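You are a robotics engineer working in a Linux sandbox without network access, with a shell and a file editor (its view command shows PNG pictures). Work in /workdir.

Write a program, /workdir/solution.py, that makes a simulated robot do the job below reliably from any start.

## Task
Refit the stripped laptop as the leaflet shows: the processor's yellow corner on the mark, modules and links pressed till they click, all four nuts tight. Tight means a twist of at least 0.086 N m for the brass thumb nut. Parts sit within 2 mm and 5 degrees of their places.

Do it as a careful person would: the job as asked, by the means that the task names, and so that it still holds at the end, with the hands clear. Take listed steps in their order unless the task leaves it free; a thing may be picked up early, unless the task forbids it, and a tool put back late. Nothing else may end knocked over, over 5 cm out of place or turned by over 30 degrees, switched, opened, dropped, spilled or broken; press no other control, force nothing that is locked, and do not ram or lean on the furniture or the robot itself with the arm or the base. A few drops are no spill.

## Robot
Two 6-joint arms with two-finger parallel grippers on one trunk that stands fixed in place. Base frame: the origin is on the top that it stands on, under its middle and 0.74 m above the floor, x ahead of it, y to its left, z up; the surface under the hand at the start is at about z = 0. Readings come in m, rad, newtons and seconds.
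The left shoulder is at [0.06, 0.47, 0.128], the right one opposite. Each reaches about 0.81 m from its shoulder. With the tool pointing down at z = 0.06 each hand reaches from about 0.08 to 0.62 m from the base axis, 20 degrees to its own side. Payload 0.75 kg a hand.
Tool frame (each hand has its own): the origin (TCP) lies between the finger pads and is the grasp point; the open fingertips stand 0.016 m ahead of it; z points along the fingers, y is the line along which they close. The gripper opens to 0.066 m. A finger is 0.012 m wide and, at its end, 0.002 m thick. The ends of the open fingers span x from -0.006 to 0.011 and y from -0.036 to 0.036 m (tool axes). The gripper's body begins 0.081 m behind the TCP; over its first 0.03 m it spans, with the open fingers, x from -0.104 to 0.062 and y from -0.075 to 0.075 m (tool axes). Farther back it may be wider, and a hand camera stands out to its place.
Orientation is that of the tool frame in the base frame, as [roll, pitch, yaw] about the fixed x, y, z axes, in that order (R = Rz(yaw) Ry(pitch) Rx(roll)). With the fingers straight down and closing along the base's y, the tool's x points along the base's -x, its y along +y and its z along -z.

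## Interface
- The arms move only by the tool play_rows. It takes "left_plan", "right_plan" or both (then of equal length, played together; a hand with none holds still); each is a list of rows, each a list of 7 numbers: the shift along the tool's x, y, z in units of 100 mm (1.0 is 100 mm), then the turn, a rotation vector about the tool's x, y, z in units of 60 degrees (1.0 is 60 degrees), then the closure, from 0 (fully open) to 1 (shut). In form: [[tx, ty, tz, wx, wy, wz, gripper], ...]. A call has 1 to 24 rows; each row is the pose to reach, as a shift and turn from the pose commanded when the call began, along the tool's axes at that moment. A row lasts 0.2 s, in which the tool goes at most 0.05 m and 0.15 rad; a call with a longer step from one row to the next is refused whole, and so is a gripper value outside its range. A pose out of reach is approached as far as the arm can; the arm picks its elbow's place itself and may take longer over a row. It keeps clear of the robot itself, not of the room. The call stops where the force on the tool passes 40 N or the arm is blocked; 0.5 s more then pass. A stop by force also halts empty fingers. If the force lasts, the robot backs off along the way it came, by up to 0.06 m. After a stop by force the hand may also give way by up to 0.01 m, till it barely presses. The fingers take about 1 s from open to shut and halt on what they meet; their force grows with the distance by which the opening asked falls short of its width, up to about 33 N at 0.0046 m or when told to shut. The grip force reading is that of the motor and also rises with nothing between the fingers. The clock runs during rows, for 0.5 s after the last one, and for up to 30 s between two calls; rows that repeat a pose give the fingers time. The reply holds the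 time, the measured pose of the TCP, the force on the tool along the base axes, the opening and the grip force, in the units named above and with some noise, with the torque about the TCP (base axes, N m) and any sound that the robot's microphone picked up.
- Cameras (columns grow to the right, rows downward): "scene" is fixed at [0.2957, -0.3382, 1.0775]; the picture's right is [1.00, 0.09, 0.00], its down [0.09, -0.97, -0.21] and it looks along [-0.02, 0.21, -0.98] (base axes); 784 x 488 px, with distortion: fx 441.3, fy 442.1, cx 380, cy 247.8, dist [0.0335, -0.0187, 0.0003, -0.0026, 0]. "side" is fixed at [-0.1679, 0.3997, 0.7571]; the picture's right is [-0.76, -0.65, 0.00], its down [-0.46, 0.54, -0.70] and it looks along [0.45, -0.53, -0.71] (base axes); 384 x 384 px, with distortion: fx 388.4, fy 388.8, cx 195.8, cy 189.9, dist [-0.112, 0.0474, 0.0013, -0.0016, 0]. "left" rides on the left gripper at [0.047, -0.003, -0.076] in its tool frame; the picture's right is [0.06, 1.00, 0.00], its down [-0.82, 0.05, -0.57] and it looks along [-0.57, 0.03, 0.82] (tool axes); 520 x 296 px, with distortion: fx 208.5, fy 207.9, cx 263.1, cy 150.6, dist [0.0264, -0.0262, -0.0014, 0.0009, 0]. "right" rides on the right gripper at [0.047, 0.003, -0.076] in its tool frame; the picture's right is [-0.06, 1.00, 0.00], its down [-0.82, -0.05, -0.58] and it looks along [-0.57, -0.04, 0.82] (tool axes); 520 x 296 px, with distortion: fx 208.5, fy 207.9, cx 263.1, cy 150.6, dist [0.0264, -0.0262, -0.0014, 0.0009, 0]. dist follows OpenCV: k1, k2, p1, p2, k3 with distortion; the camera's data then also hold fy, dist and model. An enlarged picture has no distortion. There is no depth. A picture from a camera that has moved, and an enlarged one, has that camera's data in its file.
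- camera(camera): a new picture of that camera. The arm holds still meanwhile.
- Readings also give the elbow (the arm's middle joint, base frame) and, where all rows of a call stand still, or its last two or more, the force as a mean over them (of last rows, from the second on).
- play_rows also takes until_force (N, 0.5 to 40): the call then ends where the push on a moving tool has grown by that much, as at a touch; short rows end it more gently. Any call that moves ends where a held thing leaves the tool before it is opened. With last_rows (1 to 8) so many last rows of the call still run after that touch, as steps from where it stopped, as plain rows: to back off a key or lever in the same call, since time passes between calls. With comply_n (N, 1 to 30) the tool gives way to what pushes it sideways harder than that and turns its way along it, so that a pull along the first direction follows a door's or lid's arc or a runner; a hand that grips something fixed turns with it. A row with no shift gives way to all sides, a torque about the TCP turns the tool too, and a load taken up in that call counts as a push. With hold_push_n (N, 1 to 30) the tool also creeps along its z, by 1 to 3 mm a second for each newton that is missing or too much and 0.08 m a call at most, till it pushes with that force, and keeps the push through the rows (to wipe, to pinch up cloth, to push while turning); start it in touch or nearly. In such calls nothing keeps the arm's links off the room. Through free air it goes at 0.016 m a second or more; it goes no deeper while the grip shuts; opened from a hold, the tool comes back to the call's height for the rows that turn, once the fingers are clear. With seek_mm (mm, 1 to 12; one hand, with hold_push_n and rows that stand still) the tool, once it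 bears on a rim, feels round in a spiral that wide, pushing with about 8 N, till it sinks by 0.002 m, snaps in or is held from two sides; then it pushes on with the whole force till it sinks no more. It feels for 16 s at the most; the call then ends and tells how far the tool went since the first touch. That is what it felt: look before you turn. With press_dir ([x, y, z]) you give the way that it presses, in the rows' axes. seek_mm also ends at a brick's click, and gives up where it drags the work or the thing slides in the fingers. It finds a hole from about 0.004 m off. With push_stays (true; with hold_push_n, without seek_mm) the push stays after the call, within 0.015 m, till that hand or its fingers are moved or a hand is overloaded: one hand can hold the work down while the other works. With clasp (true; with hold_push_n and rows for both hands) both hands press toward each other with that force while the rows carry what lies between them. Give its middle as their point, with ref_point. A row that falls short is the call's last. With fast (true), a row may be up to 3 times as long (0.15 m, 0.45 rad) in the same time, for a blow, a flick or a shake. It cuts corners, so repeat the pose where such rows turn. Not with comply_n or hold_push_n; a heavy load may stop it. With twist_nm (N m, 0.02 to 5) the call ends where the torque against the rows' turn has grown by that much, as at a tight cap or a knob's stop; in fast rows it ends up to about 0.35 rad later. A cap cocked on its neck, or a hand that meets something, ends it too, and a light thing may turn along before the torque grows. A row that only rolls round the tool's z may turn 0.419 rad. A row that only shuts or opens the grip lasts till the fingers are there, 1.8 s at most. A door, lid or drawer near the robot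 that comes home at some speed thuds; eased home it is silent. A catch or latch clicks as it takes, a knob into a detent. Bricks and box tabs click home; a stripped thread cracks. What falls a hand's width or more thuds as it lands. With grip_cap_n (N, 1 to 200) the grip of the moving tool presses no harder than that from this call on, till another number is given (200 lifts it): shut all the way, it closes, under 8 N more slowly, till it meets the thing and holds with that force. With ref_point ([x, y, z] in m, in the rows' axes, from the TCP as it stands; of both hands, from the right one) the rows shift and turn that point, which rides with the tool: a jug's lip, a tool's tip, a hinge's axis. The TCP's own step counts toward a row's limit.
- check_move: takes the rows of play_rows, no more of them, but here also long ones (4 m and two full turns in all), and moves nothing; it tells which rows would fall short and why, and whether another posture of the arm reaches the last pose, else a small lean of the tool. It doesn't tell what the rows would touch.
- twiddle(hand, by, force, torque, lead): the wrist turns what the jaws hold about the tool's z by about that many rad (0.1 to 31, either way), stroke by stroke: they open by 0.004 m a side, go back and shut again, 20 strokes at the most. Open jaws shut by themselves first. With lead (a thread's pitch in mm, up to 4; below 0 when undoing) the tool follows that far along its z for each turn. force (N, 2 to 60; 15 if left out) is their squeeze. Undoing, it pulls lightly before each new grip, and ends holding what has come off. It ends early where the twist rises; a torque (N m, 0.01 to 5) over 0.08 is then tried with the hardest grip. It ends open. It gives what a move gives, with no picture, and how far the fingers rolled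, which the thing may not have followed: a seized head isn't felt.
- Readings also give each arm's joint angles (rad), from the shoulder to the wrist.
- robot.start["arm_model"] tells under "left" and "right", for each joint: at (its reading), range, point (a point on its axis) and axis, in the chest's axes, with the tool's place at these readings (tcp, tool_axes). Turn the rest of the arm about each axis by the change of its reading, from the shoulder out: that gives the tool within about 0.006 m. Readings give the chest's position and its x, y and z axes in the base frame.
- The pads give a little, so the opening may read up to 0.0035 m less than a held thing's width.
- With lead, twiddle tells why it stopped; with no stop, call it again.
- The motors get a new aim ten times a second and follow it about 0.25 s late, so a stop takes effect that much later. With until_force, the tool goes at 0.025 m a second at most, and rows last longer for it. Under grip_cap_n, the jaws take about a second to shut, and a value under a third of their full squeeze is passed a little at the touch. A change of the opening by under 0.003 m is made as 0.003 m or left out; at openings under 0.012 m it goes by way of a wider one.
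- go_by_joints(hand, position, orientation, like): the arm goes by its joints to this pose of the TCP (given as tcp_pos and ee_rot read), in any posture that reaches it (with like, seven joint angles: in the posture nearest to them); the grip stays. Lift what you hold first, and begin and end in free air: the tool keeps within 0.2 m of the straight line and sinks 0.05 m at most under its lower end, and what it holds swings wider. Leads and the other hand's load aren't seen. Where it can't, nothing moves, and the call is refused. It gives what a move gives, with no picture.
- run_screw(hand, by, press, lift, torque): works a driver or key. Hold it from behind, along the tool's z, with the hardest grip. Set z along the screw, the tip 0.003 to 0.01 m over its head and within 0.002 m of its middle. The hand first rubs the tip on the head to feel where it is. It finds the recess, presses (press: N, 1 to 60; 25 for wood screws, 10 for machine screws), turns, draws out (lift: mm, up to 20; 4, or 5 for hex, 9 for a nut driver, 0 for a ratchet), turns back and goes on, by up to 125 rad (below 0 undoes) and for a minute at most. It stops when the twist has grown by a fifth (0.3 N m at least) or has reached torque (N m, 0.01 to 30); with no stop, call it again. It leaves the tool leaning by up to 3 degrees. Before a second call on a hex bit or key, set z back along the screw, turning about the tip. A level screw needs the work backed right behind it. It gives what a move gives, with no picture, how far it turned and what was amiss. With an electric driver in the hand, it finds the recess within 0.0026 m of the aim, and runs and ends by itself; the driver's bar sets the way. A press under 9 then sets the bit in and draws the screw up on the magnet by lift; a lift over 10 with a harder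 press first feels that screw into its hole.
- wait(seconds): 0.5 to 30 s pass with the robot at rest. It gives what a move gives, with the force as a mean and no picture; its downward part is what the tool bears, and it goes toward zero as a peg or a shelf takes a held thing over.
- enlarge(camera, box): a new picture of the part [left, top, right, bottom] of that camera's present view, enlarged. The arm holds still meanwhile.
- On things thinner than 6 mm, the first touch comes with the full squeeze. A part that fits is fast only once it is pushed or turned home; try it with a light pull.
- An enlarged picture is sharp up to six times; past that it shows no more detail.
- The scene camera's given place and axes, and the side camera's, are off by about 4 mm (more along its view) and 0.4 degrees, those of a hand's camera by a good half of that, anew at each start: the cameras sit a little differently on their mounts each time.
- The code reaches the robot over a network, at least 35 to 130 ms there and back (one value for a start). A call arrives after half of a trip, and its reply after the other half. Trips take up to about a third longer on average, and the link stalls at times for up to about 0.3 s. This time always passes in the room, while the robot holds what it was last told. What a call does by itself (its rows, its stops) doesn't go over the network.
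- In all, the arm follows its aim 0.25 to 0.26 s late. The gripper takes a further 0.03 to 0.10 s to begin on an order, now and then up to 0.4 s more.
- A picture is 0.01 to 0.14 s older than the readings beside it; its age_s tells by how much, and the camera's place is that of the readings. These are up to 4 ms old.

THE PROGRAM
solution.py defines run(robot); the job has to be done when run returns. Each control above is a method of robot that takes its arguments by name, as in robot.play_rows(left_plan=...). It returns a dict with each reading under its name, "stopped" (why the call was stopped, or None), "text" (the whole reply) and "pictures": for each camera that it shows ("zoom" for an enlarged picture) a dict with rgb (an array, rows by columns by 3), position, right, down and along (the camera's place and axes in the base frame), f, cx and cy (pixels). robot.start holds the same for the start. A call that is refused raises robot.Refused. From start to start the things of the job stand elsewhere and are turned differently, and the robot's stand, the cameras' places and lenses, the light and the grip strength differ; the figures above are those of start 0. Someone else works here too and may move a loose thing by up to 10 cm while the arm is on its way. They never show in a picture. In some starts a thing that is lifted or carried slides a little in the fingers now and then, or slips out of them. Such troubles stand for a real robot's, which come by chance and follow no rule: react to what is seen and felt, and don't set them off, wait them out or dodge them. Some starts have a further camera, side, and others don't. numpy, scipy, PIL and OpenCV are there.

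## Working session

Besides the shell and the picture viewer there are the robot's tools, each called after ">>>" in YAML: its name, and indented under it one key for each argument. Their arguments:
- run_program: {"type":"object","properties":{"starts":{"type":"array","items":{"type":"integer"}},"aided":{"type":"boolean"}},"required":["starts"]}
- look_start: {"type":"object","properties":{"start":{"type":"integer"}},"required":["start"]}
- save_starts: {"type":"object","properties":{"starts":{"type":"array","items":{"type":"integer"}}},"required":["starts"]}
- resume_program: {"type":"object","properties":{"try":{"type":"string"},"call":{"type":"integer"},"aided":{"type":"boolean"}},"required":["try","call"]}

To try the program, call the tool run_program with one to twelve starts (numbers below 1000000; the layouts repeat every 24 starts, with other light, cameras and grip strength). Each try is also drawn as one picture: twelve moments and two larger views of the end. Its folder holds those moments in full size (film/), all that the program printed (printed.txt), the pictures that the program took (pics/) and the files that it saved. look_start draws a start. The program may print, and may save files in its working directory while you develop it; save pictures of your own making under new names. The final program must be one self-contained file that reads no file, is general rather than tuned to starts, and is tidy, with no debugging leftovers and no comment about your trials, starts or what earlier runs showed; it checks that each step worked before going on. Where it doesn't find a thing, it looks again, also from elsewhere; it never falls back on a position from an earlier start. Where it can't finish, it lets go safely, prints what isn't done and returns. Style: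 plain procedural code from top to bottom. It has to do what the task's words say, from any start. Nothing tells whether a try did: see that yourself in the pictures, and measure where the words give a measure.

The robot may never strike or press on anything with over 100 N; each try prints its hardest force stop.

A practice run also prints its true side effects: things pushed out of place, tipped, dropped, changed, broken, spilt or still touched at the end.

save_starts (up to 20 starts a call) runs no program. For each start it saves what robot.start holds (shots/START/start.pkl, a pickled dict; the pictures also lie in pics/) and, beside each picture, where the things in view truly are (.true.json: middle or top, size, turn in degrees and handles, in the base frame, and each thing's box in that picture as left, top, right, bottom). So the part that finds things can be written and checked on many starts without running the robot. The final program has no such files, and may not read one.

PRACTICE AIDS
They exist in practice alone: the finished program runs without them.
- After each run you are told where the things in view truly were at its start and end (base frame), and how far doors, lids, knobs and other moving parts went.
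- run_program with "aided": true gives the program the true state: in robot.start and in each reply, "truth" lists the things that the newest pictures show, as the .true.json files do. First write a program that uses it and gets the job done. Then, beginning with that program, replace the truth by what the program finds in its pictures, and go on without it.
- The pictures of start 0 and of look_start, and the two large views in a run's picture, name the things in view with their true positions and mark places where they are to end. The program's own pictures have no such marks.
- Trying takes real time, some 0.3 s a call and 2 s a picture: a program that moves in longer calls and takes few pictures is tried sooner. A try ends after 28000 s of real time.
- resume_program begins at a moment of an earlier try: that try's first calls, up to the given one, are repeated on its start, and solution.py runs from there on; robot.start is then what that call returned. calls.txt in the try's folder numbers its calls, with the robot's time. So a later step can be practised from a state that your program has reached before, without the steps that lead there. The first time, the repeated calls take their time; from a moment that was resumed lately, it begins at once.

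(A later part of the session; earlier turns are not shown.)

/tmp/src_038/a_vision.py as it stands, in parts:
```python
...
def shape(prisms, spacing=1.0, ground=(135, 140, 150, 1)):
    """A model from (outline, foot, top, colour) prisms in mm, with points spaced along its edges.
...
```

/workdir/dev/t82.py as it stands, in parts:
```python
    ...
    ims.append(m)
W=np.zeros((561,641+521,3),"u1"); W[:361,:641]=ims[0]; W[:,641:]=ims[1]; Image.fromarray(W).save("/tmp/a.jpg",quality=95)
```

>>> run_program:
  starts: [72,73,74,75,76,77,78,79,80,81,82,83]

```text
start 72: the program ran to its end; ended at 2579 s after 2070 calls; force stops 0; side effects: none; picture: runs/038_start72/film.png
truly, at the start (base frame, m): blower fan middle [0.394, 0.091, 0.014], turned -90.0 degrees; blue marked speaker middle [0.165, 0.108, 0.01], turned 143.0 degrees; blower fan middle [0.395, -0.373, 0.014], turned -90.0 degrees; red marked speaker middle [0.266, -0.375, 0.014], turned 93.0 degrees; processor middle [0.381, -0.456, 0.017], turned -90.0 degrees; copper heat sink middle [0.464, -0.141, 0.017], turned -90.0 degrees; purple port board middle [0.306, -0.455, 0.02], turned -90.0 degrees; flat battery middle [0.537, 0.234, 0.013], turned -19.0 degrees; memory module middle [0.393, 0.189, 0.018], turned -90.0 degrees; solid state drive middle [0.473, -0.381, 0.019], turned -90.0 degrees; memory module middle [0.331, 0.189, 0.018], turned -90.0 degrees; solid state drive middle [0.473, -0.496, 0.019], turned -90.0 degrees; radio card middle [0.269, 0.189, 0.018], turned -90.0 degrees; yellow link middle [0.192, -0.507, 0.012], turned -85.0 degrees; red link middle [0.315, -0.319, 0.012], turned -92.0 degrees; brass thumb nut middle [0.09, 0.049, 0.005], turned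 67.0 degrees
truly, at the end (base frame, m): blower fan middle [0.373, -0.021, 0.023], turned -90.0 degrees; blue marked speaker middle [0.233, -0.008, 0.023], turned -90.0 degrees; blower fan middle [0.372, -0.262, 0.023], turned -90.0 degrees; red marked speaker middle [0.233, -0.275, 0.023], turned -90.0 degrees; processor middle [0.367, -0.141, 0.025], turned -90.0 degrees; copper heat sink middle [0.379, -0.142, 0.026], turned -90.0 degrees; purple port board middle [0.315, -0.27, 0.022], turned -90.0 degrees; flat battery middle [0.241, -0.141, 0.023], turned -90.0 degrees; memory module middle [0.316, -0.181, 0.025], turned -91.0 degrees; solid state drive middle [0.32, -0.022, 0.027], turned -90.0 degrees; memory module middle [0.316, -0.101, 0.025], turned -89.0 degrees; solid state drive middle [0.282, -0.022, 0.027], turned -91.0 degrees; radio card middle [0.274, -0.261, 0.025], turned -92.0 degrees; yellow link middle [0.315, -0.237, 0.027], turned -90.0 degrees; red link middle [0.276, -0.141, 0.027], turned -88.0 degrees; brass thumb nut middle [0.235, -0.04, 0.034], turned -48.0 degrees
All parts are fitted.

start 73: the program ran to its end; ended at 2378 s after 1968 calls; force stops 0; side effects: none; picture: runs/038_start73/film.png
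truly, at the start (base frame, m): blower fan middle [0.394, 0.191, 0.014], turned -90.0 degrees; blue marked speaker middle [0.191, 0.225, 0.014], turned -165.0 degrees; blower fan middle [0.396, -0.469, 0.014], turned -78.0 degrees; red marked speaker middle [0.228, -0.259, 0.014], turned 44.0 degrees; processor middle [0.381, -0.356, 0.017], turned -90.0 degrees; copper heat sink middle [0.464, -0.041, 0.017], turned -90.0 degrees; purple port board middle [0.306, -0.355, 0.02], turned -90.0 degrees; flat battery middle [0.474, 0.259, 0.015], turned -90.0 degrees; memory module middle [0.393, 0.289, 0.018], turned -90.0 degrees; solid state drive middle [0.473, -0.281, 0.019], turned -90.0 degrees; memory module middle [0.331, 0.289, 0.018], turned -90.0 degrees; solid state drive middle [0.473, -0.396, 0.019], turned -90.0 degrees; radio card middle [0.269, 0.289, 0.018], turned -90.0 degrees; yellow link middle [0.227, -0.416, 0.012], turned 119.0 degrees; red link middle [0.331, -0.448, 0.012], turned -146.0 degrees; brass thumb nut middle [0.082, 0.247, 0.005], turned -156.0 degrees
truly, at the end (base frame, m): blower fan middle [0.374, 0.079, 0.023], turned -90.0 degrees; blue marked speaker middle [0.234, 0.093, 0.023], turned -90.0 degrees; blower fan middle [0.374, -0.161, 0.023], turned -90.0 degrees; red marked speaker middle [0.234, -0.175, 0.023], turned -90.0 degrees; processor middle [0.368, -0.041, 0.025], turned -90.0 degrees; copper heat sink middle [0.379, -0.042, 0.026], turned -90.0 degrees; purple port board middle [0.316, -0.17, 0.022], turned -91.0 degrees; flat battery middle [0.242, -0.041, 0.023], turned -90.0 degrees; memory module middle [0.317, -0.081, 0.025], turned -90.0 degrees; solid state drive middle [0.321, 0.078, 0.027], turned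 -91.0 degrees; memory module middle [0.317, -0.001, 0.025], turned -90.0 degrees; solid state drive middle [0.283, 0.078, 0.027], turned -90.0 degrees; radio card middle [0.275, -0.161, 0.025], turned -90.0 degrees; yellow link middle [0.316, -0.137, 0.027], turned -89.0 degrees; red link middle [0.277, -0.041, 0.027], turned -90.0 degrees; brass thumb nut middle [0.236, 0.06, 0.034], turned -91.0 degrees
A processor has slipped out of the right hand.
A drive has slipped out of the right hand.
All parts are fitted.

start 74: the program ran to its end; ended at 2566 s after 2032 calls; force stops 1, the hardest at 40 N; side effects: none; picture: runs/038_start74/film.png
truly, at the start (base frame, m): blower fan middle [0.394, 0.191, 0.014], turned -90.0 degrees; blue marked speaker middle [0.164, 0.263, 0.011], turned 89.0 degrees; blower fan middle [0.394, -0.273, 0.014], turned -90.0 degrees; red marked speaker middle [0.189, -0.253, 0.014], turned 88.0 degrees; processor middle [0.381, -0.356, 0.017], turned -90.0 degrees; copper heat sink middle [0.464, -0.041, 0.017], turned -90.0 degrees; purple port board middle [0.306, -0.355, 0.02], turned -90.0 degrees; flat battery middle [0.474, 0.259, 0.015], turned -90.0 degrees; memory module middle [0.393, 0.289, 0.018], turned -90.0 degrees; solid state drive middle [0.473, -0.281, 0.019], turned -90.0 degrees; memory module middle [0.331, 0.289, 0.018], turned -90.0 degrees; solid state drive middle [0.472, -0.396, 0.019], turned -91.0 degrees; radio card middle [0.269, 0.289, 0.018], turned -90.0 degrees; yellow link middle [0.497, -0.418, 0.012], turned 68.0 degrees; red link middle [0.223, -0.446, 0.012], turned 151.0 degrees; brass thumb nut middle [0.177, 0.212, 0.007], turned -92.0 degrees
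truly, at the end (base frame, m): blower fan middle [0.373, 0.079, 0.023], turned -90.0 degrees; blue marked speaker middle [0.234, 0.093, 0.023], turned -90.0 degrees; blower fan middle [0.373, -0.161, 0.023], turned -90.0 degrees; red marked speaker middle [0.233, -0.174, 0.023], turned -90.0 degrees; processor middle [0.368, -0.04, 0.025], turned -90.0 degrees; copper heat sink middle [0.379, -0.041, 0.026], turned -90.0 degrees; purple port board middle [0.315, -0.17, 0.022], turned -90.0 degrees; flat battery middle [0.241, -0.041, 0.023], turned -90.0 degrees; memory module middle [0.316, -0.08, 0.025], turned -90.0 degrees; solid state drive middle [0.321, 0.079, 0.027], turned -90.0 degrees; memory module middle [0.317, 0.0, 0.025], turned -91.0 degrees; solid state drive middle [0.283, 0.079, 0.027], turned -90.0 degrees; radio card middle [0.274, -0.16, 0.025], turned -90.0 degrees; yellow link middle [0.315, -0.136, 0.027], turned -90.0 degrees; red link middle [0.277, -0.04, 0.027], turned -90.0 degrees; brass thumb nut middle [0.352, -0.008, 0.034], turned -142.0 degrees
All parts are fitted.

start 75: the program ran to its end; ended at 2637 s after 2142 calls; force stops 0; side effects: none; picture: runs/038_start75/film.png
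truly, at the start (base frame, m): blower fan middle [0.394, 0.191, 0.014], turned -90.0 degrees; blue marked speaker middle [0.188, 0.22, 0.015], turned -31.0 degrees; blower fan middle [0.213, -0.38, 0.014], turned 158.0 degrees; red marked speaker middle [0.159, -0.256, 0.011], turned -82.0 degrees; processor middle [0.381, -0.356, 0.017], turned -90.0 degrees; copper heat sink middle [0.464, -0.041, 0.017], turned -90.0 degrees; purple port board middle [0.306, -0.355, 0.02], turned -90.0 degrees; flat battery middle [0.474, 0.259, 0.015], turned -90.0 degrees; memory module middle [0.393, 0.289, 0.018], turned -90.0 degrees; solid state drive middle [0.473, -0.281, 0.019], turned -90.0 degrees; memory module middle [0.331, 0.289, 0.018], turned -90.0 degrees; solid state drive middle [0.473, -0.396, 0.019], turned -90.0 degrees; radio card middle [0.269, 0.289, 0.018], turned -90.0 degrees; yellow link middle [0.384, -0.293, 0.012], turned -3.0 degrees; red link middle [0.5, -0.269, 0.012], turned 155.0 degrees; brass thumb nut middle [0.12, 0.176, 0.005], turned -94.0 degrees
truly, at the end (base frame, m): blower fan middle [0.373, 0.078, 0.023], turned -90.0 degrees; blue marked speaker middle [0.234, 0.092, 0.023], turned -91.0 degrees; blower fan middle [0.372, -0.162, 0.023], turned -90.0 degrees; red marked speaker middle [0.233, -0.175, 0.023], turned -90.0 degrees; processor middle [0.368, -0.042, 0.025], turned -90.0 degrees; copper heat sink middle [0.379, -0.043, 0.026], turned -90.0 degrees; purple port board middle [0.315, -0.17, 0.022], turned -91.0 degrees; flat battery middle [0.241, -0.042, 0.023], turned -90.0 degrees; memory module middle [0.316, -0.082, 0.025], turned -91.0 degrees; solid state drive middle [0.321, 0.077, 0.027], turned -91.0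 degrees; memory module middle [0.316, -0.002, 0.025], turned -90.0 degrees; solid state drive middle [0.283, 0.077, 0.027], turned -90.0 degrees; radio card middle [0.274, -0.162, 0.025], turned -91.0 degrees; yellow link middle [0.315, -0.138, 0.027], turned -90.0 degrees; red link middle [0.276, -0.042, 0.027], turned -90.0 degrees; brass thumb nut middle [0.351, -0.009, 0.034], turned 108.0 degrees
A processor has slipped out of the right hand.
All parts are fitted.

start 76: the program ran to its end; ended at 2427 s after 2006 calls; force stops 0; side effects: none; picture: runs/038_start76/film.png
truly, at the start (base frame, m): blower fan middle [0.394, 0.191, 0.014], turned -90.0 degrees; blue marked speaker middle [0.155, 0.281, 0.01], turned 98.0 degrees; blower fan middle [0.394, -0.273, 0.014], turned -90.0 degrees; red marked speaker middle [0.02, -0.187, 0.006], turned 83.0 degrees; processor middle [0.381, -0.356, 0.017], turned -90.0 degrees; copper heat sink middle [0.464, -0.041, 0.017], turned -90.0 degrees; purple port board middle [0.306, -0.355, 0.02], turned -90.0 degrees; flat battery middle [0.535, 0.286, 0.013], turned -173.0 degrees; memory module middle [0.393, 0.289, 0.018], turned -90.0 degrees; solid state drive middle [0.473, -0.281, 0.019], turned -90.0 degrees; memory module middle [0.331, 0.289, 0.018], turned -90.0 degrees; solid state drive middle [0.473, -0.396, 0.019], turned -90.0 degrees; radio card middle [0.269, 0.289, 0.018], turned -90.0 degrees; yellow link middle [0.314, -0.45, 0.012], turned 170.0 degrees; red link middle [0.418, -0.447, 0.012], turned -155.0 degrees; brass thumb nut middle [0.202, 0.175, 0.013], turned -113.0 degrees
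truly, at the end (base frame, m): blower fan middle [0.374, 0.078, 0.023], turned -90.0 degrees; blue marked speaker middle [0.234, 0.093, 0.023], turned -90.0 degrees; blower fan middle [0.374, -0.161, 0.023], turned -90.0 degrees; red marked speaker middle [0.234, -0.175, 0.023], turned -90.0 degrees; processor middle [0.368, -0.041, 0.025], turned -90.0 degrees; copper heat sink middle [0.38, -0.042, 0.026], turned -90.0 degrees; purple port board middle [0.316, -0.17, 0.022], turned -91.0 degrees; flat battery middle [0.242, -0.042, 0.023], turned -90.0 degrees; memory module middle [0.317, -0.081, 0.025], turned -90.0 degrees; solid state drive middle [0.321, 0.078, 0.027], turned -90.0 degrees; memory module middle [0.317, -0.001, 0.025], turned -90.0 degrees; solid state drive middle [0.283, 0.078, 0.027], turned -90.0 degrees; radio card middle [0.275, -0.161, 0.025], turned -91.0 degrees; yellow link middle [0.316, -0.137, 0.027], turned -90.0 degrees; red link middle [0.277, -0.041, 0.027], turned -89.0 degrees; brass thumb nut middle [0.352, -0.008, 0.034], turned -34.0 degrees
All parts are fitted.

start 77: the program ran to its end; ended at 2502 s after 1968 calls; force stops 0; side effects: none; picture: runs/038_start77/film.png
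truly, at the start (base frame, m): blower fan middle [0.448, 0.193, 0.014], turned -146.0 degrees; blue marked speaker middle [0.293, 0.177, 0.014], turned -90.0 degrees; blower fan middle [0.309, -0.489, 0.011], turned 175.0 degrees; red marked speaker middle [0.238, -0.25, 0.014], turned -64.0 degrees; processor middle [0.381, -0.356, 0.017], turned -90.0 degrees; copper heat sink middle [0.464, -0.041, 0.017], turned -90.0 degrees; purple port board middle [0.306, -0.355, 0.02], turned -90.0 degrees; flat battery middle [0.543, 0.301, 0.013], turned -169.0 degrees; memory module middle [0.393, 0.289, 0.018], turned -90.0 degrees; solid state drive middle [0.473, -0.281, 0.019], turned -90.0 degrees; memory module middle [0.331, 0.289, 0.018], turned -90.0 degrees; solid state drive middle [0.473, -0.396, 0.019], turned -90.0 degrees; radio card middle [0.269, 0.289, 0.018], turned -90.0 degrees; yellow link middle [0.214, -0.404, 0.012], turned 112.0 degrees; red link middle [0.538, -0.466, 0.004], turned 132.0 degrees; brass thumb nut middle [0.07, 0.15, 0.005], turned 121.0 degrees
truly, at the end (base frame, m): blower fan middle [0.373, 0.079, 0.023], turned -90.0 degrees; blue marked speaker middle [0.233, 0.093, 0.023], turned -90.0 degrees; blower fan middle [0.372, -0.161, 0.023], turned -90.0 degrees; red marked speaker middle [0.232, -0.175, 0.023], turned -90.0 degrees; processor middle [0.367, -0.041, 0.025], turned -90.0 degrees; copper heat sink middle [0.378, -0.042, 0.026], turned -90.0 degrees; purple port board middle [0.315, -0.17, 0.022], turned -90.0 degrees; flat battery middle [0.241, -0.041, 0.023], turned -90.0 degrees; memory module middle [0.316, -0.081, 0.025], turned -91.0 degrees; solid state drive middle [0.32, 0.078, 0.027], turned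 -90.0 degrees; memory module middle [0.316, -0.001, 0.025], turned -90.0 degrees; solid state drive middle [0.282, 0.078, 0.027], turned -90.0 degrees; radio card middle [0.273, -0.161, 0.025], turned -90.0 degrees; yellow link middle [0.314, -0.137, 0.027], turned -89.0 degrees; red link middle [0.276, -0.041, 0.027], turned -90.0 degrees; brass thumb nut middle [0.234, -0.142, 0.034], turned -7.0 degrees
All parts are fitted.

start 78: the program ran to its end; ended at 2901 s after 2418 calls; force stops 0; side effects: none; picture: runs/038_start78/film.png
truly, at the start (base frame, m): blower fan middle [0.394, 0.141, 0.014], turned -90.0 degrees; blue marked speaker middle [0.084, 0.193, 0.006], turned -21.0 degrees; blower fan middle [0.539, -0.406, 0.011], turned 177.0 degrees; red marked speaker middle [0.293, -0.308, 0.014], turned -90.0 degrees; processor middle [0.381, -0.406, 0.017], turned -90.0 degrees; copper heat sink middle [0.464, -0.091, 0.017], turned -90.0 degrees; purple port board middle [0.306, -0.405, 0.02], turned -90.0 degrees; flat battery middle [0.474, 0.209, 0.015], turned -90.0 degrees; memory module middle [0.393, 0.239, 0.018], turned -90.0 degrees; solid state drive middle [0.473, -0.331, 0.019], turned -90.0 degrees; memory module middle [0.331, 0.239, 0.018], turned -90.0 degrees; solid state drive middle [0.473, -0.446, 0.019], turned -90.0 degrees; radio card middle [0.269, 0.239, 0.018], turned -90.0 degrees; yellow link middle [0.424, -0.292, 0.012], turned -96.0 degrees; red link middle [0.219, -0.454, 0.012], turned -159.0 degrees; brass thumb nut middle [0.203, 0.239, 0.013], turned 65.0 degrees
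truly, at the end (base frame, m): blower fan middle [0.373, 0.028, 0.023], turned -90.0 degrees; blue marked speaker middle [0.233, 0.043, 0.023], turned -90.0 degrees; blower fan middle [0.372, -0.211, 0.023], turned -90.0 degrees; red marked speaker middle [0.233, -0.224, 0.023], turned -90.0 degrees; processor middle [0.367, -0.091, 0.025], turned -90.0 degrees; copper heat sink middle [0.378, -0.092, 0.026], turned -90.0 degrees; purple port board middle [0.315, -0.22, 0.022], turned -91.0 degrees; flat battery middle [0.241, -0.091, 0.023], turned -90.0 degrees; memory module middle [0.316, -0.131, 0.025], turned -90.0 degrees; solid state drive middle [0.32, 0.028, 0.027], turned -91.0 degrees; memory module middle [0.316, -0.051, 0.025], turned -91.0 degrees; solid state drive middle [0.282, 0.028, 0.027], turned -91.0 degrees; radio card middle [0.274, -0.211, 0.025], turned -91.0 degrees; yellow link middle [0.315, -0.187, 0.027], turned -90.0 degrees; red link middle [0.276, -0.091, 0.027], turned -91.0 degrees; brass thumb nut middle [0.351, -0.058, 0.034], turned -56.0 degrees
A heat sink has slipped out of the right hand.
All parts are fitted.

start 79: the program ran to its end; ended at 3073 s after 2435 calls; force stops 0; side effects: none; picture: runs/038_start79/film.png
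truly, at the start (base frame, m): blower fan middle [0.394, 0.141, 0.014], turned -90.0 degrees; blue marked speaker middle [0.285, 0.153, 0.014], turned 83.0 degrees; blower fan middle [0.215, -0.487, 0.014], turned 166.0 degrees; red marked speaker middle [0.021, -0.228, 0.006], turned 52.0 degrees; processor middle [0.381, -0.406, 0.017], turned -90.0 degrees; copper heat sink middle [0.464, -0.091, 0.017], turned -90.0 degrees; purple port board middle [0.306, -0.405, 0.02], turned -90.0 degrees; flat battery middle [0.474, 0.209, 0.015], turned -90.0 degrees; memory module middle [0.393, 0.239, 0.018], turned -90.0 degrees; solid state drive middle [0.473, -0.331, 0.019], turned -90.0 degrees; memory module middle [0.331, 0.239, 0.018], turned -90.0 degrees; solid state drive middle [0.473, -0.446, 0.019], turned -90.0 degrees; radio card middle [0.269, 0.239, 0.018], turned -90.0 degrees; yellow link middle [0.542, -0.481, 0.004], turned 175.0 degrees; red link middle [0.293, -0.493, 0.012], turned 118.0 degrees; brass thumb nut middle [0.063, 0.167, 0.005], turned 123.0 degrees
truly, at the end (base frame, m): blower fan middle [0.373, 0.029, 0.023], turned -90.0 degrees; blue marked speaker middle [0.234, 0.043, 0.023], turned -90.0 degrees; blower fan middle [0.373, -0.211, 0.023], turned -90.0 degrees; red marked speaker middle [0.234, -0.224, 0.023], turned -90.0 degrees; processor middle [0.368, -0.09, 0.025], turned -90.0 degrees; copper heat sink middle [0.379, -0.091, 0.026], turned -90.0 degrees; purple port board middle [0.316, -0.219, 0.022], turned -90.0 degrees; flat battery middle [0.242, -0.091, 0.023], turned -90.0 degrees; memory module middle [0.317, -0.131, 0.025], turned -90.0 degrees; solid state drive middle [0.321, 0.028, 0.027], turned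 -90.0 degrees; memory module middle [0.317, -0.051, 0.025], turned -90.0 degrees; solid state drive middle [0.283, 0.028, 0.027], turned -91.0 degrees; radio card middle [0.275, -0.211, 0.025], turned -92.0 degrees; yellow link middle [0.316, -0.187, 0.027], turned -90.0 degrees; red link middle [0.277, -0.091, 0.027], turned -91.0 degrees; brass thumb nut middle [0.236, -0.192, 0.034], turned 6.0 degrees
A processor has slipped out of the right hand.
All parts are fitted.

start 80: the program ran to its end; ended at 2474 s after 1966 calls; force stops 0; side effects: none; picture: runs/038_start80/film.png
truly, at the start (base frame, m): blower fan middle [0.394, 0.141, 0.014], turned -90.0 degrees; blue marked speaker middle [0.293, 0.127, 0.014], turned -90.0 degrees; blower fan middle [0.335, -0.543, 0.011], turned 40.0 degrees; red marked speaker middle [0.293, -0.309, 0.014], turned -90.0 degrees; processor middle [0.381, -0.406, 0.017], turned -90.0 degrees; copper heat sink middle [0.464, -0.091, 0.017], turned -90.0 degrees; purple port board middle [0.306, -0.405, 0.02], turned -90.0 degrees; flat battery middle [0.474, 0.209, 0.015], turned -90.0 degrees; memory module middle [0.393, 0.239, 0.018], turned -90.0 degrees; solid state drive middle [0.473, -0.331, 0.019], turned -90.0 degrees; memory module middle [0.331, 0.239, 0.018], turned -90.0 degrees; solid state drive middle [0.473, -0.446, 0.019], turned -90.0 degrees; radio card middle [0.269, 0.239, 0.018], turned -90.0 degrees; yellow link middle [0.436, -0.509, 0.012], turned 81.0 degrees; red link middle [0.29, -0.45, 0.012], turned -117.0 degrees; brass thumb nut middle [0.128, 0.05, 0.005], turned 160.0 degrees
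truly, at the end (base frame, m): blower fan middle [0.373, 0.029, 0.023], turned -90.0 degrees; blue marked speaker middle [0.234, 0.044, 0.023], turned -90.0 degrees; blower fan middle [0.372, -0.211, 0.023], turned -90.0 degrees; red marked speaker middle [0.233, -0.224, 0.023], turned -90.0 degrees; processor middle [0.367, -0.09, 0.025], turned -90.0 degrees; copper heat sink middle [0.379, -0.092, 0.026], turned -90.0 degrees; purple port board middle [0.314, -0.219, 0.022], turned -90.0 degrees; flat battery middle [0.241, -0.091, 0.023], turned -90.0 degrees; memory module middle [0.316, -0.131, 0.025], turned -91.0 degrees; solid state drive middle [0.32, 0.028, 0.027], turned -90.0 degrees; memory module middle [0.316, -0.051, 0.025], turned -91.0 degrees; solid state drive middle [0.282, 0.028, 0.027], turned -90.0 degrees; radio card middle [0.274, -0.211, 0.025], turned -90.0 degrees; yellow link middle [0.315, -0.187, 0.027], turned -90.0 degrees; red link middle [0.276, -0.091, 0.027], turned -90.0 degrees; brass thumb nut middle [0.235, 0.01, 0.034], turned 11.0 degrees
All parts are fitted.

start 81: the program ran to its end; ended at 2541 s after 2135 calls; force stops 0; side effects: none; picture: runs/038_start81/film.png
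truly, at the start (base frame, m): blower fan middle [0.394, 0.191, 0.014], turned -90.0 degrees; blue marked speaker middle [0.093, 0.257, 0.006], turned 132.0 degrees; blower fan middle [0.373, -0.251, 0.014], turned 160.0 degrees; red marked speaker middle [0.099, -0.031, 0.006], turned 80.0 degrees; processor middle [0.381, -0.356, 0.017], turned -90.0 degrees; copper heat sink middle [0.464, -0.041, 0.017], turned -90.0 degrees; purple port board middle [0.306, -0.355, 0.02], turned -90.0 degrees; flat battery middle [0.531, 0.291, 0.013], turned 3.0 degrees; memory module middle [0.393, 0.289, 0.018], turned -90.0 degrees; solid state drive middle [0.473, -0.281, 0.019], turned -90.0 degrees; memory module middle [0.331, 0.289, 0.018], turned -90.0 degrees; solid state drive middle [0.473, -0.396, 0.019], turned -90.0 degrees; radio card middle [0.269, 0.289, 0.018], turned -90.0 degrees; yellow link middle [0.377, -0.45, 0.012], turned -21.0 degrees; red link middle [0.192, -0.399, 0.012], turned 36.0 degrees; brass thumb nut middle [0.178, 0.153, 0.007], turned 89.0 degrees
truly, at the end (base frame, m): blower fan middle [0.374, 0.079, 0.023], turned -90.0 degrees; blue marked speaker middle [0.235, 0.093, 0.023], turned -90.0 degrees; blower fan middle [0.373, -0.161, 0.023], turned -91.0 degrees; red marked speaker middle [0.234, -0.174, 0.023], turned -90.0 degrees; processor middle [0.368, -0.04, 0.025], turned -90.0 degrees; copper heat sink middle [0.38, -0.041, 0.026], turned -90.0 degrees; purple port board middle [0.316, -0.17, 0.022], turned -90.0 degrees; flat battery middle [0.242, -0.041, 0.023], turned -90.0 degrees; memory module middle [0.317, -0.081, 0.025], turned -91.0 degrees; solid state drive middle [0.321, 0.078, 0.027], turned -91.0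 degrees; memory module middle [0.317, -0.001, 0.025], turned -91.0 degrees; solid state drive middle [0.283, 0.079, 0.027], turned -90.0 degrees; radio card middle [0.275, -0.16, 0.025], turned -92.0 degrees; yellow link middle [0.316, -0.137, 0.027], turned -90.0 degrees; red link middle [0.277, -0.04, 0.027], turned -90.0 degrees; brass thumb nut middle [0.352, -0.008, 0.034], turned 9.0 degrees
All parts are fitted.

start 82: the program ran to its end; ended at 3920 s after 2787 calls; force stops 0; side effects: none; picture: runs/038_start82/film.png
truly, at the start (base frame, m): blower fan middle [0.394, 0.091, 0.014], turned -90.0 degrees; blue marked speaker middle [0.207, 0.12, 0.014], turned 169.0 degrees; blower fan middle [0.339, -0.349, 0.014], turned -76.0 degrees; red marked speaker middle [0.082, -0.268, 0.006], turned 7.0 degrees; processor middle [0.381, -0.456, 0.017], turned -90.0 degrees; copper heat sink middle [0.464, -0.141, 0.017], turned -90.0 degrees; purple port board middle [0.306, -0.455, 0.02], turned -90.0 degrees; flat battery middle [0.474, 0.159, 0.015], turned -90.0 degrees; memory module middle [0.393, 0.189, 0.018], turned -90.0 degrees; solid state drive middle [0.473, -0.381, 0.019], turned -90.0 degrees; memory module middle [0.331, 0.189, 0.018], turned -90.0 degrees; solid state drive middle [0.473, -0.496, 0.019], turned -90.0 degrees; radio card middle [0.269, 0.189, 0.018], turned -90.0 degrees; yellow link middle [0.262, -0.549, 0.012], turned 177.0 degrees; red link middle [0.199, -0.52, 0.012], turned 104.0 degrees; brass thumb nut middle [0.114, -0.06, 0.005], turned -16.0 degrees
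truly, at the end (base frame, m): blower fan middle [0.372, -0.021, 0.023], turned -90.0 degrees; blue marked speaker middle [0.233, -0.007, 0.023], turned -90.0 degrees; blower fan middle [0.372, -0.261, 0.023], turned -90.0 degrees; red marked speaker middle [0.233, -0.274, 0.023], turned -90.0 degrees; processor middle [0.367, -0.14, 0.025], turned -90.0 degrees; copper heat sink middle [0.379, -0.141, 0.026], turned -90.0 degrees; purple port board middle [0.315, -0.27, 0.022], turned -90.0 degrees; flat battery middle [0.474, 0.159, 0.015], turned -90.0 degrees; memory module middle [0.393, 0.189, 0.018], turned -90.0 degrees; solid state drive middle [0.473, -0.381, 0.019], turned -90.0 degrees; memory module middle [0.331, 0.189, 0.018], turned -90.0 degrees; solid state drive middle [0.473, -0.496, 0.019], turned -90.0 degrees; radio card middle [0.274, -0.261, 0.026], turned -68.0 degrees; yellow link middle [0.262, -0.549, 0.012], turned 177.0 degrees; red link middle [0.199, -0.52, 0.012], turned 104.0 degrees; brass thumb nut middle [0.114, -0.06, 0.005], turned -16.0 degrees
Not done: a radio card is not fitted; a drive is not fitted; a drive is not fitted; a memory module is not fitted; a memory module is not fitted; a battery is not fitted; a nut is not fitted; a nut is not fitted; a red link is not fitted; a yellow link is not fitted

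start 83: the program ran to its end; ended at 3646 s after 2718 calls; force stops 0; side effects: none; picture: runs/038_start83/film.png
truly, at the start (base frame, m): blower fan middle [0.424, 0.204, 0.014], turned 147.0 degrees; blue marked speaker middle [0.067, 0.106, 0.006], turned 111.0 degrees; blower fan middle [0.394, -0.273, 0.014], turned -90.0 degrees; red marked speaker middle [0.197, -0.264, 0.014], turned -18.0 degrees; processor middle [0.381, -0.356, 0.017], turned -90.0 degrees; copper heat sink middle [0.464, -0.041, 0.017], turned -90.0 degrees; purple port board middle [0.306, -0.355, 0.02], turned -90.0 degrees; flat battery middle [0.541, 0.304, 0.013], turned -16.0 degrees; memory module middle [0.393, 0.289, 0.018], turned -90.0 degrees; solid state drive middle [0.473, -0.281, 0.019], turned -90.0 degrees; memory module middle [0.331, 0.289, 0.018], turned -90.0 degrees; solid state drive middle [0.473, -0.396, 0.019], turned -90.0 degrees; radio card middle [0.269, 0.289, 0.018], turned -90.0 degrees; yellow link middle [0.374, -0.393, 0.012], turned 39.0 degrees; red link middle [0.445, -0.454, 0.012], turned -155.0 degrees; brass thumb nut middle [0.128, 0.038, 0.005], turned -133.0 degrees
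truly, at the end (base frame, m): blower fan middle [0.373, 0.078, 0.023], turned -90.0 degrees; blue marked speaker middle [0.233, 0.092, 0.023], turned -90.0 degrees; blower fan middle [0.373, -0.161, 0.023], turned -90.0 degrees; red marked speaker middle [0.233, -0.175, 0.023], turned -90.0 degrees; processor middle [0.367, -0.041, 0.025], turned -90.0 degrees; copper heat sink middle [0.379, -0.042, 0.026], turned -90.0 degrees; purple port board middle [0.315, -0.17, 0.022], turned -90.0 degrees; flat battery middle [0.542, 0.304, 0.013], turned -16.0 degrees; memory module middle [0.393, 0.289, 0.018], turned -90.0 degrees; solid state drive middle [0.32, 0.078, 0.027], turned -90.0 degrees; memory module middle [0.331, 0.289, 0.018], turned -90.0 degrees; solid state drive middle [0.508, -0.287, 0.012], turned -86.0 degrees; radio card middle [0.274, -0.161, 0.025], turned -91.0 degrees; yellow link middle [0.374, -0.393, 0.012], turned 39.0 degrees; red link middle [0.445, -0.454, 0.012], turned -155.0 degrees; brass thumb nut middle [0.351, -0.008, 0.034], turned 51.0 degrees
A processor has slipped out of the right hand.
A drive has slipped out of the right hand.
Not done: a drive is not fitted; a memory module is not fitted; a memory module is not fitted; a battery is not fitted; a nut is not fitted; a nut is not fitted; a red link is not fitted; a yellow link is not fitted
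```

```bash
cd /workdir; for s in 82 83; do ls runs/038_start$s; ls runs/038_start$s/pics | wc -l; ls runs/038_start$s/film; done; head -5 runs/038_start82/calls.txt; ls runs/038_start82/pics | head -8
```

```text
calls.txt
film
film.png
pics
printed.txt
solution.py
974
00_0s.png
01_109s.png
02_202s.png
03_387s.png
04_730s.png
05_1005s.png
06_1372s.png
07_1691s.png
08_2316s.png
09_3165s.png
10_3512s.png
11_3920s.png
calls.txt
film
film.png
pics
printed.txt
solution.py
1058
00_0s.png
01_106s.png
02_165s.png
03_323s.png
04_606s.png
05_939s.png
06_1165s.png
07_1601s.png
08_2184s.png
09_2825s.png
10_3136s.png
11_3646s.png
1 3.1 s play_rows
2 3.9 s go_by_joints
3 6.6 s play_rows
4 7.5 s go_by_joints
5 7.6 s enlarge
000_left.json
000_left.png
000_right.json
000_right.png
000_scene.json
000_scene.png
000_side.json
000_side.png
```

View /workdir/runs/038_start82/film.png

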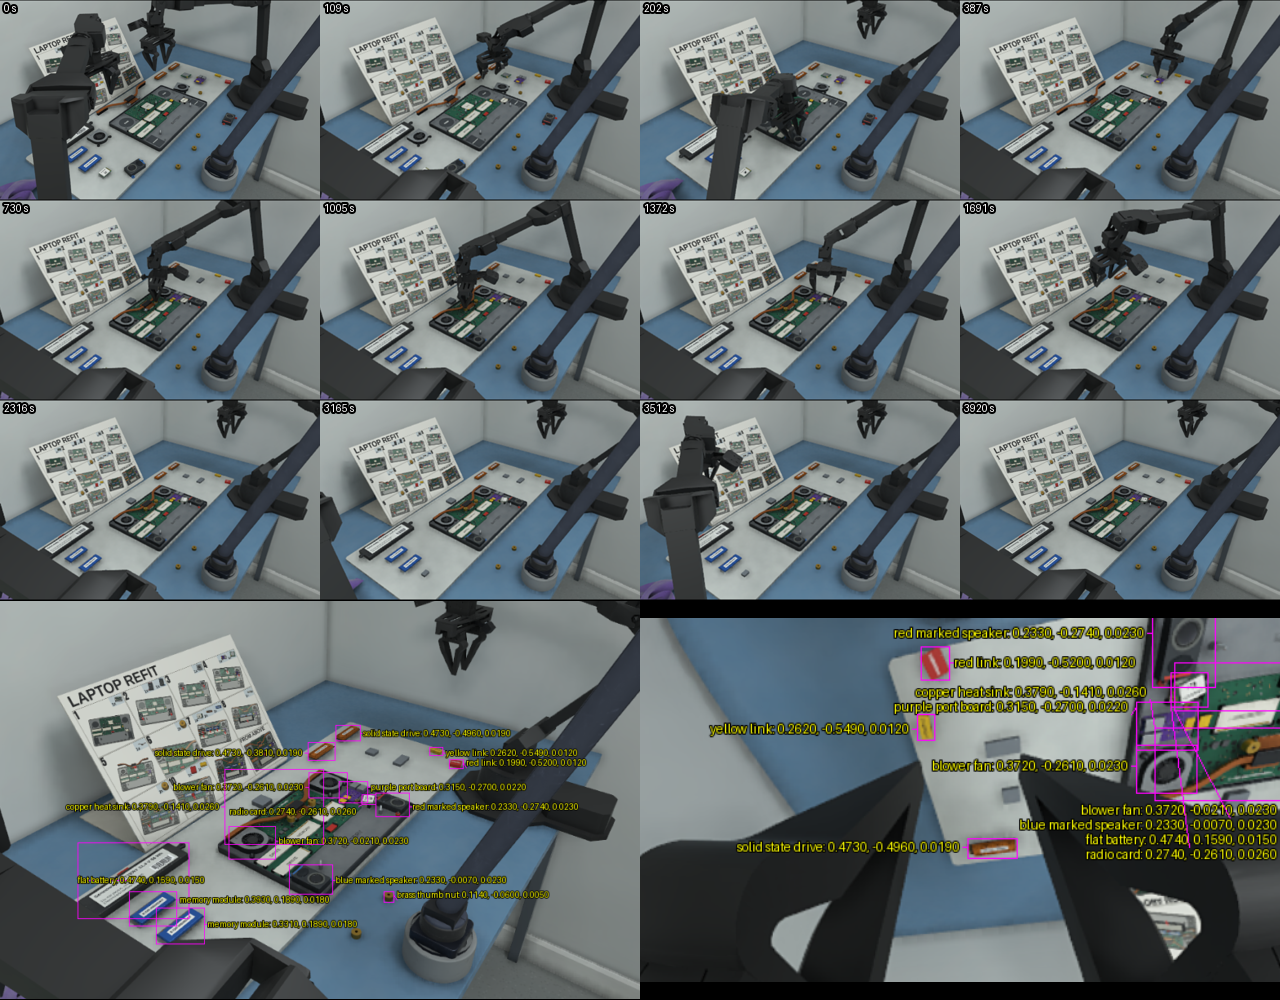

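View /workdir/runs/038_start83/film.png

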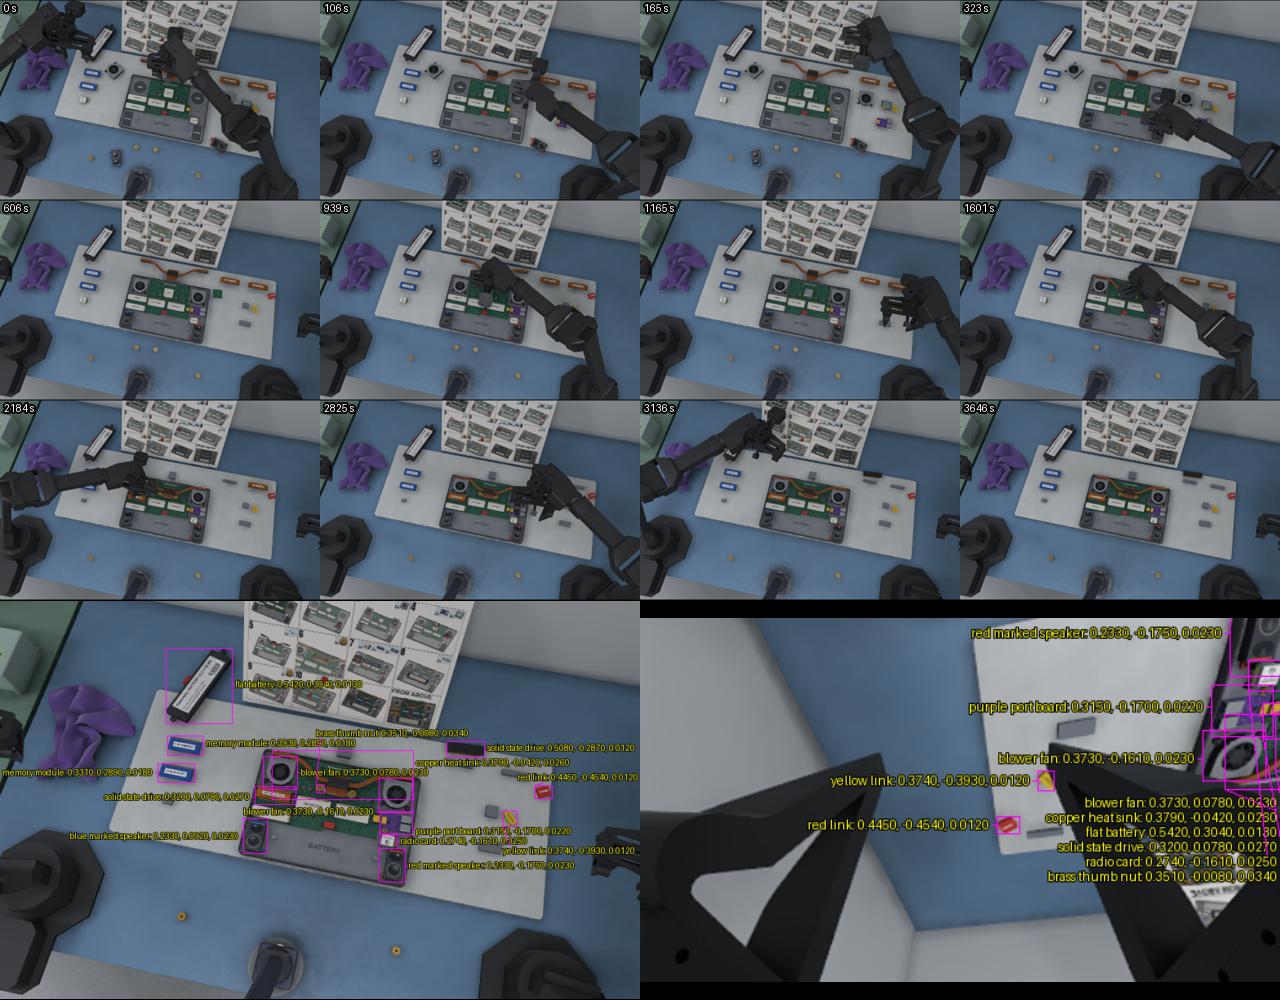

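```bash
cd /workdir && ls runs/038_start82/pics | sed -n 9,14p; ls runs/038_start82/pics | tail -3; cat runs/038_start82/pics/$(ls runs/038_start82/pics | grep json | sed -n 200p); grep -c enlarge runs/038_start82/calls.txt; cat > dev/pm.py <<'EOF'
import sys, glob, cv2, numpy as np
run, ncol, w, a, b = sys.argv[1], *map(int, sys.argv[2:6]); step = int(sys.argv[6]) if len(sys.argv) > 6 else 1
calls = [l.split() for l in open(f"/workdir/runs/{run}/calls.txt") if "enlarge" in l]
files = sorted(glob.glob(f"/workdir/runs/{run}/pics/*zoom*.png"))
print(len(calls), len(files))
ims = []
for k, (c, f) in enumerate(zip(calls, files)):
    if a <= float(c[1]) <= b:
        im = cv2.imread(f)
        if im.shape[1] / im.shape[0] < 1.7: continue
        im = cv2.resize(im, (w, w * 296 // 520), interpolation=cv2.INTER_AREA)
        cv2.putText(im, f"{f.split('/')[-1][:4]} c{c[0]} {c[1]}", (2, 12), 0, 0.42, (0, 255, 255), 1); ims.append(im)
ims = ims[::step]; print(len(ims))
while len(ims) % ncol: ims.append(np.zeros_like(ims[0]))
cv2.imwrite("/tmp/a.jpg", np.vstack([np.hstack(ims[i:i + ncol]) for i in range(0, len(ims), ncol)]))
EOF
python dev/pm.py 038_start82 6 300 1130 1560
```

```text
006_zoom.json
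006_zoom.png
007_zoom.json
007_zoom.png
008_zoom.json
008_zoom.png
993_zoom.png
995_zoom.json
995_zoom.png
{"position": [0.0705, -0.2886, 0.2921], "right": [-0.4163, 0.9077, -0.0541], "down": [0.8529, 0.4104, 0.3228], "along": [0.3151, 0.0883, -0.9449], "f": 359.7, "cx": 252.8, "cy": 259.8, "age_s": 0.032}483
483 483
42
```

View /tmp/a.jpg

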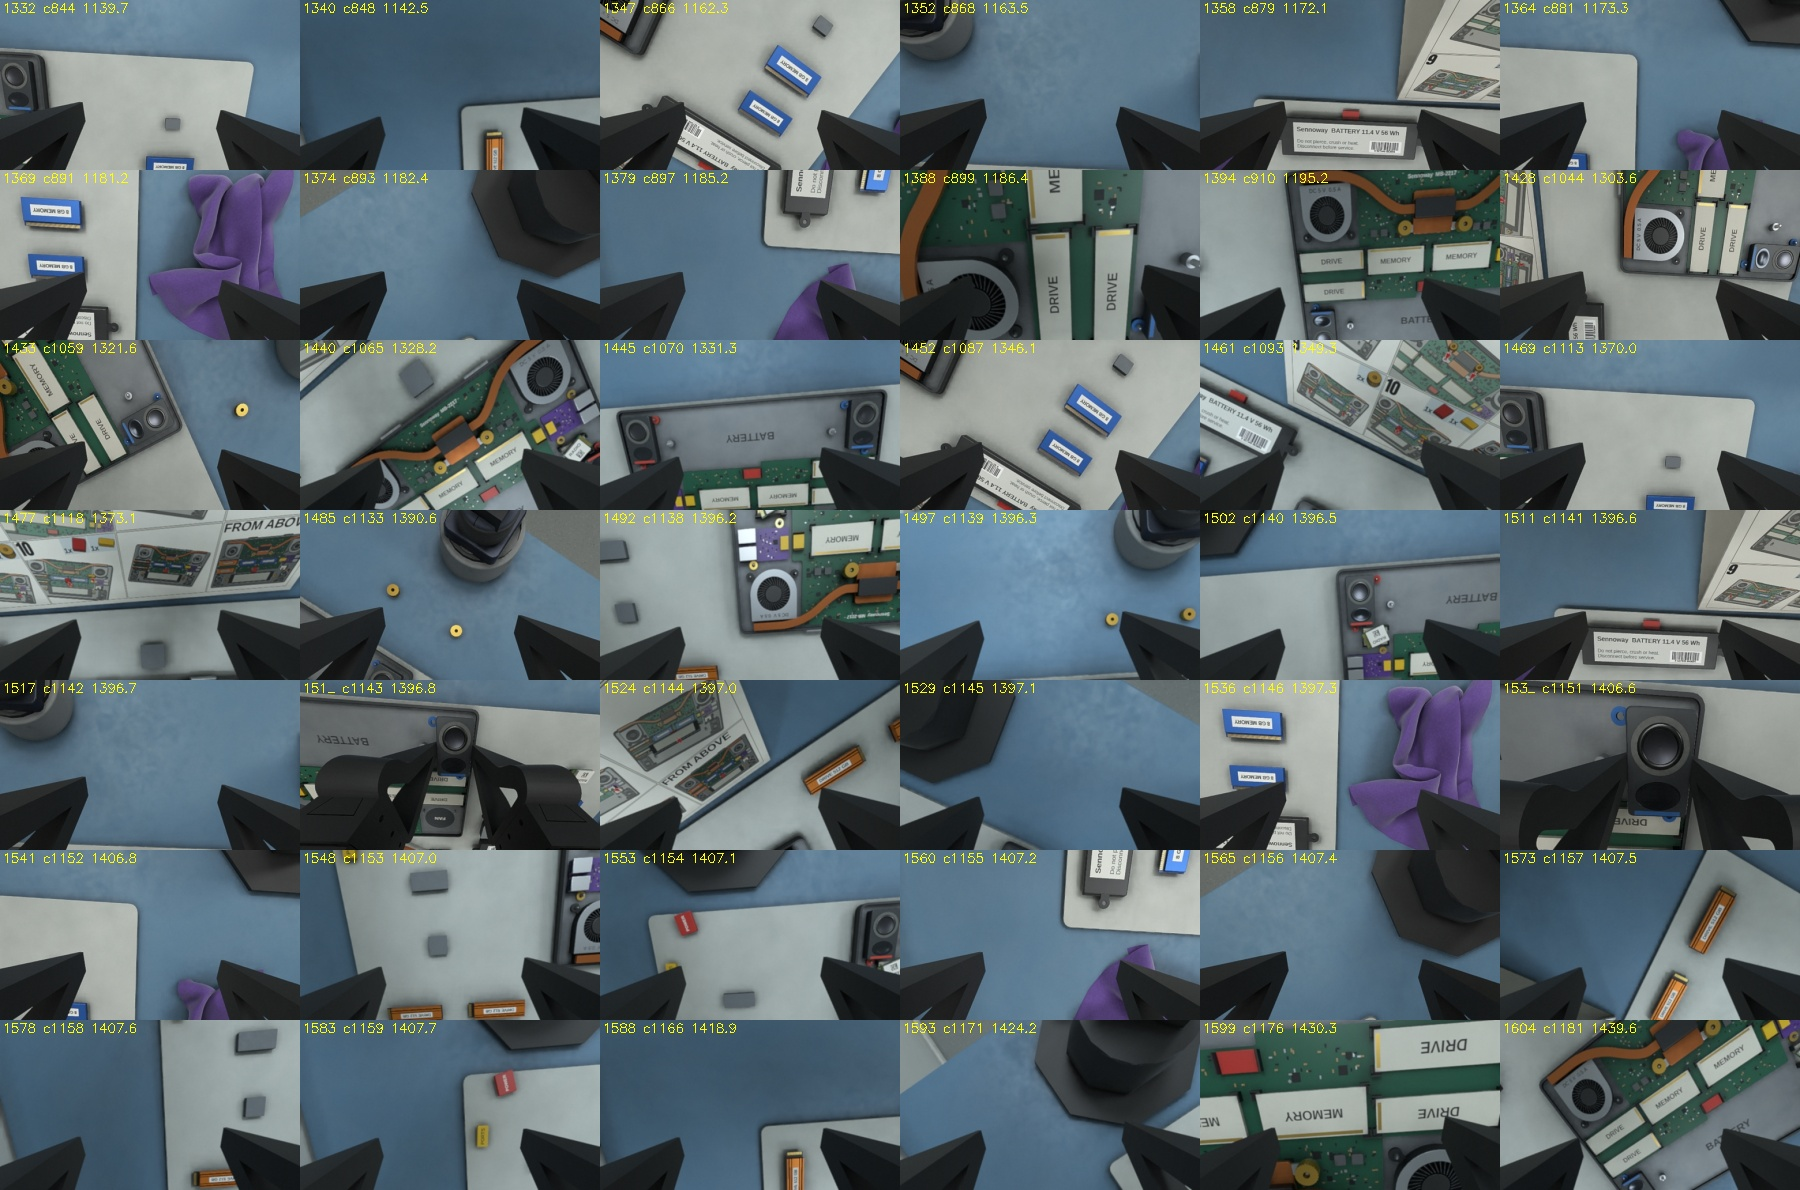

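```bash
cd /workdir && sed -i 's|files = sorted(glob.glob(f"/workdir/runs/{run}/pics/\*zoom\*.png"))|files = sorted(glob.glob(f"/workdir/runs/{run}/pics/*zoom*.png"), key=lambda f: int(f.split("/")[-1].split("_")[0]))|' dev/pm.py && python dev/pm.py 038_start82 5 380 1120 1400
```

```text
483 483
40
```

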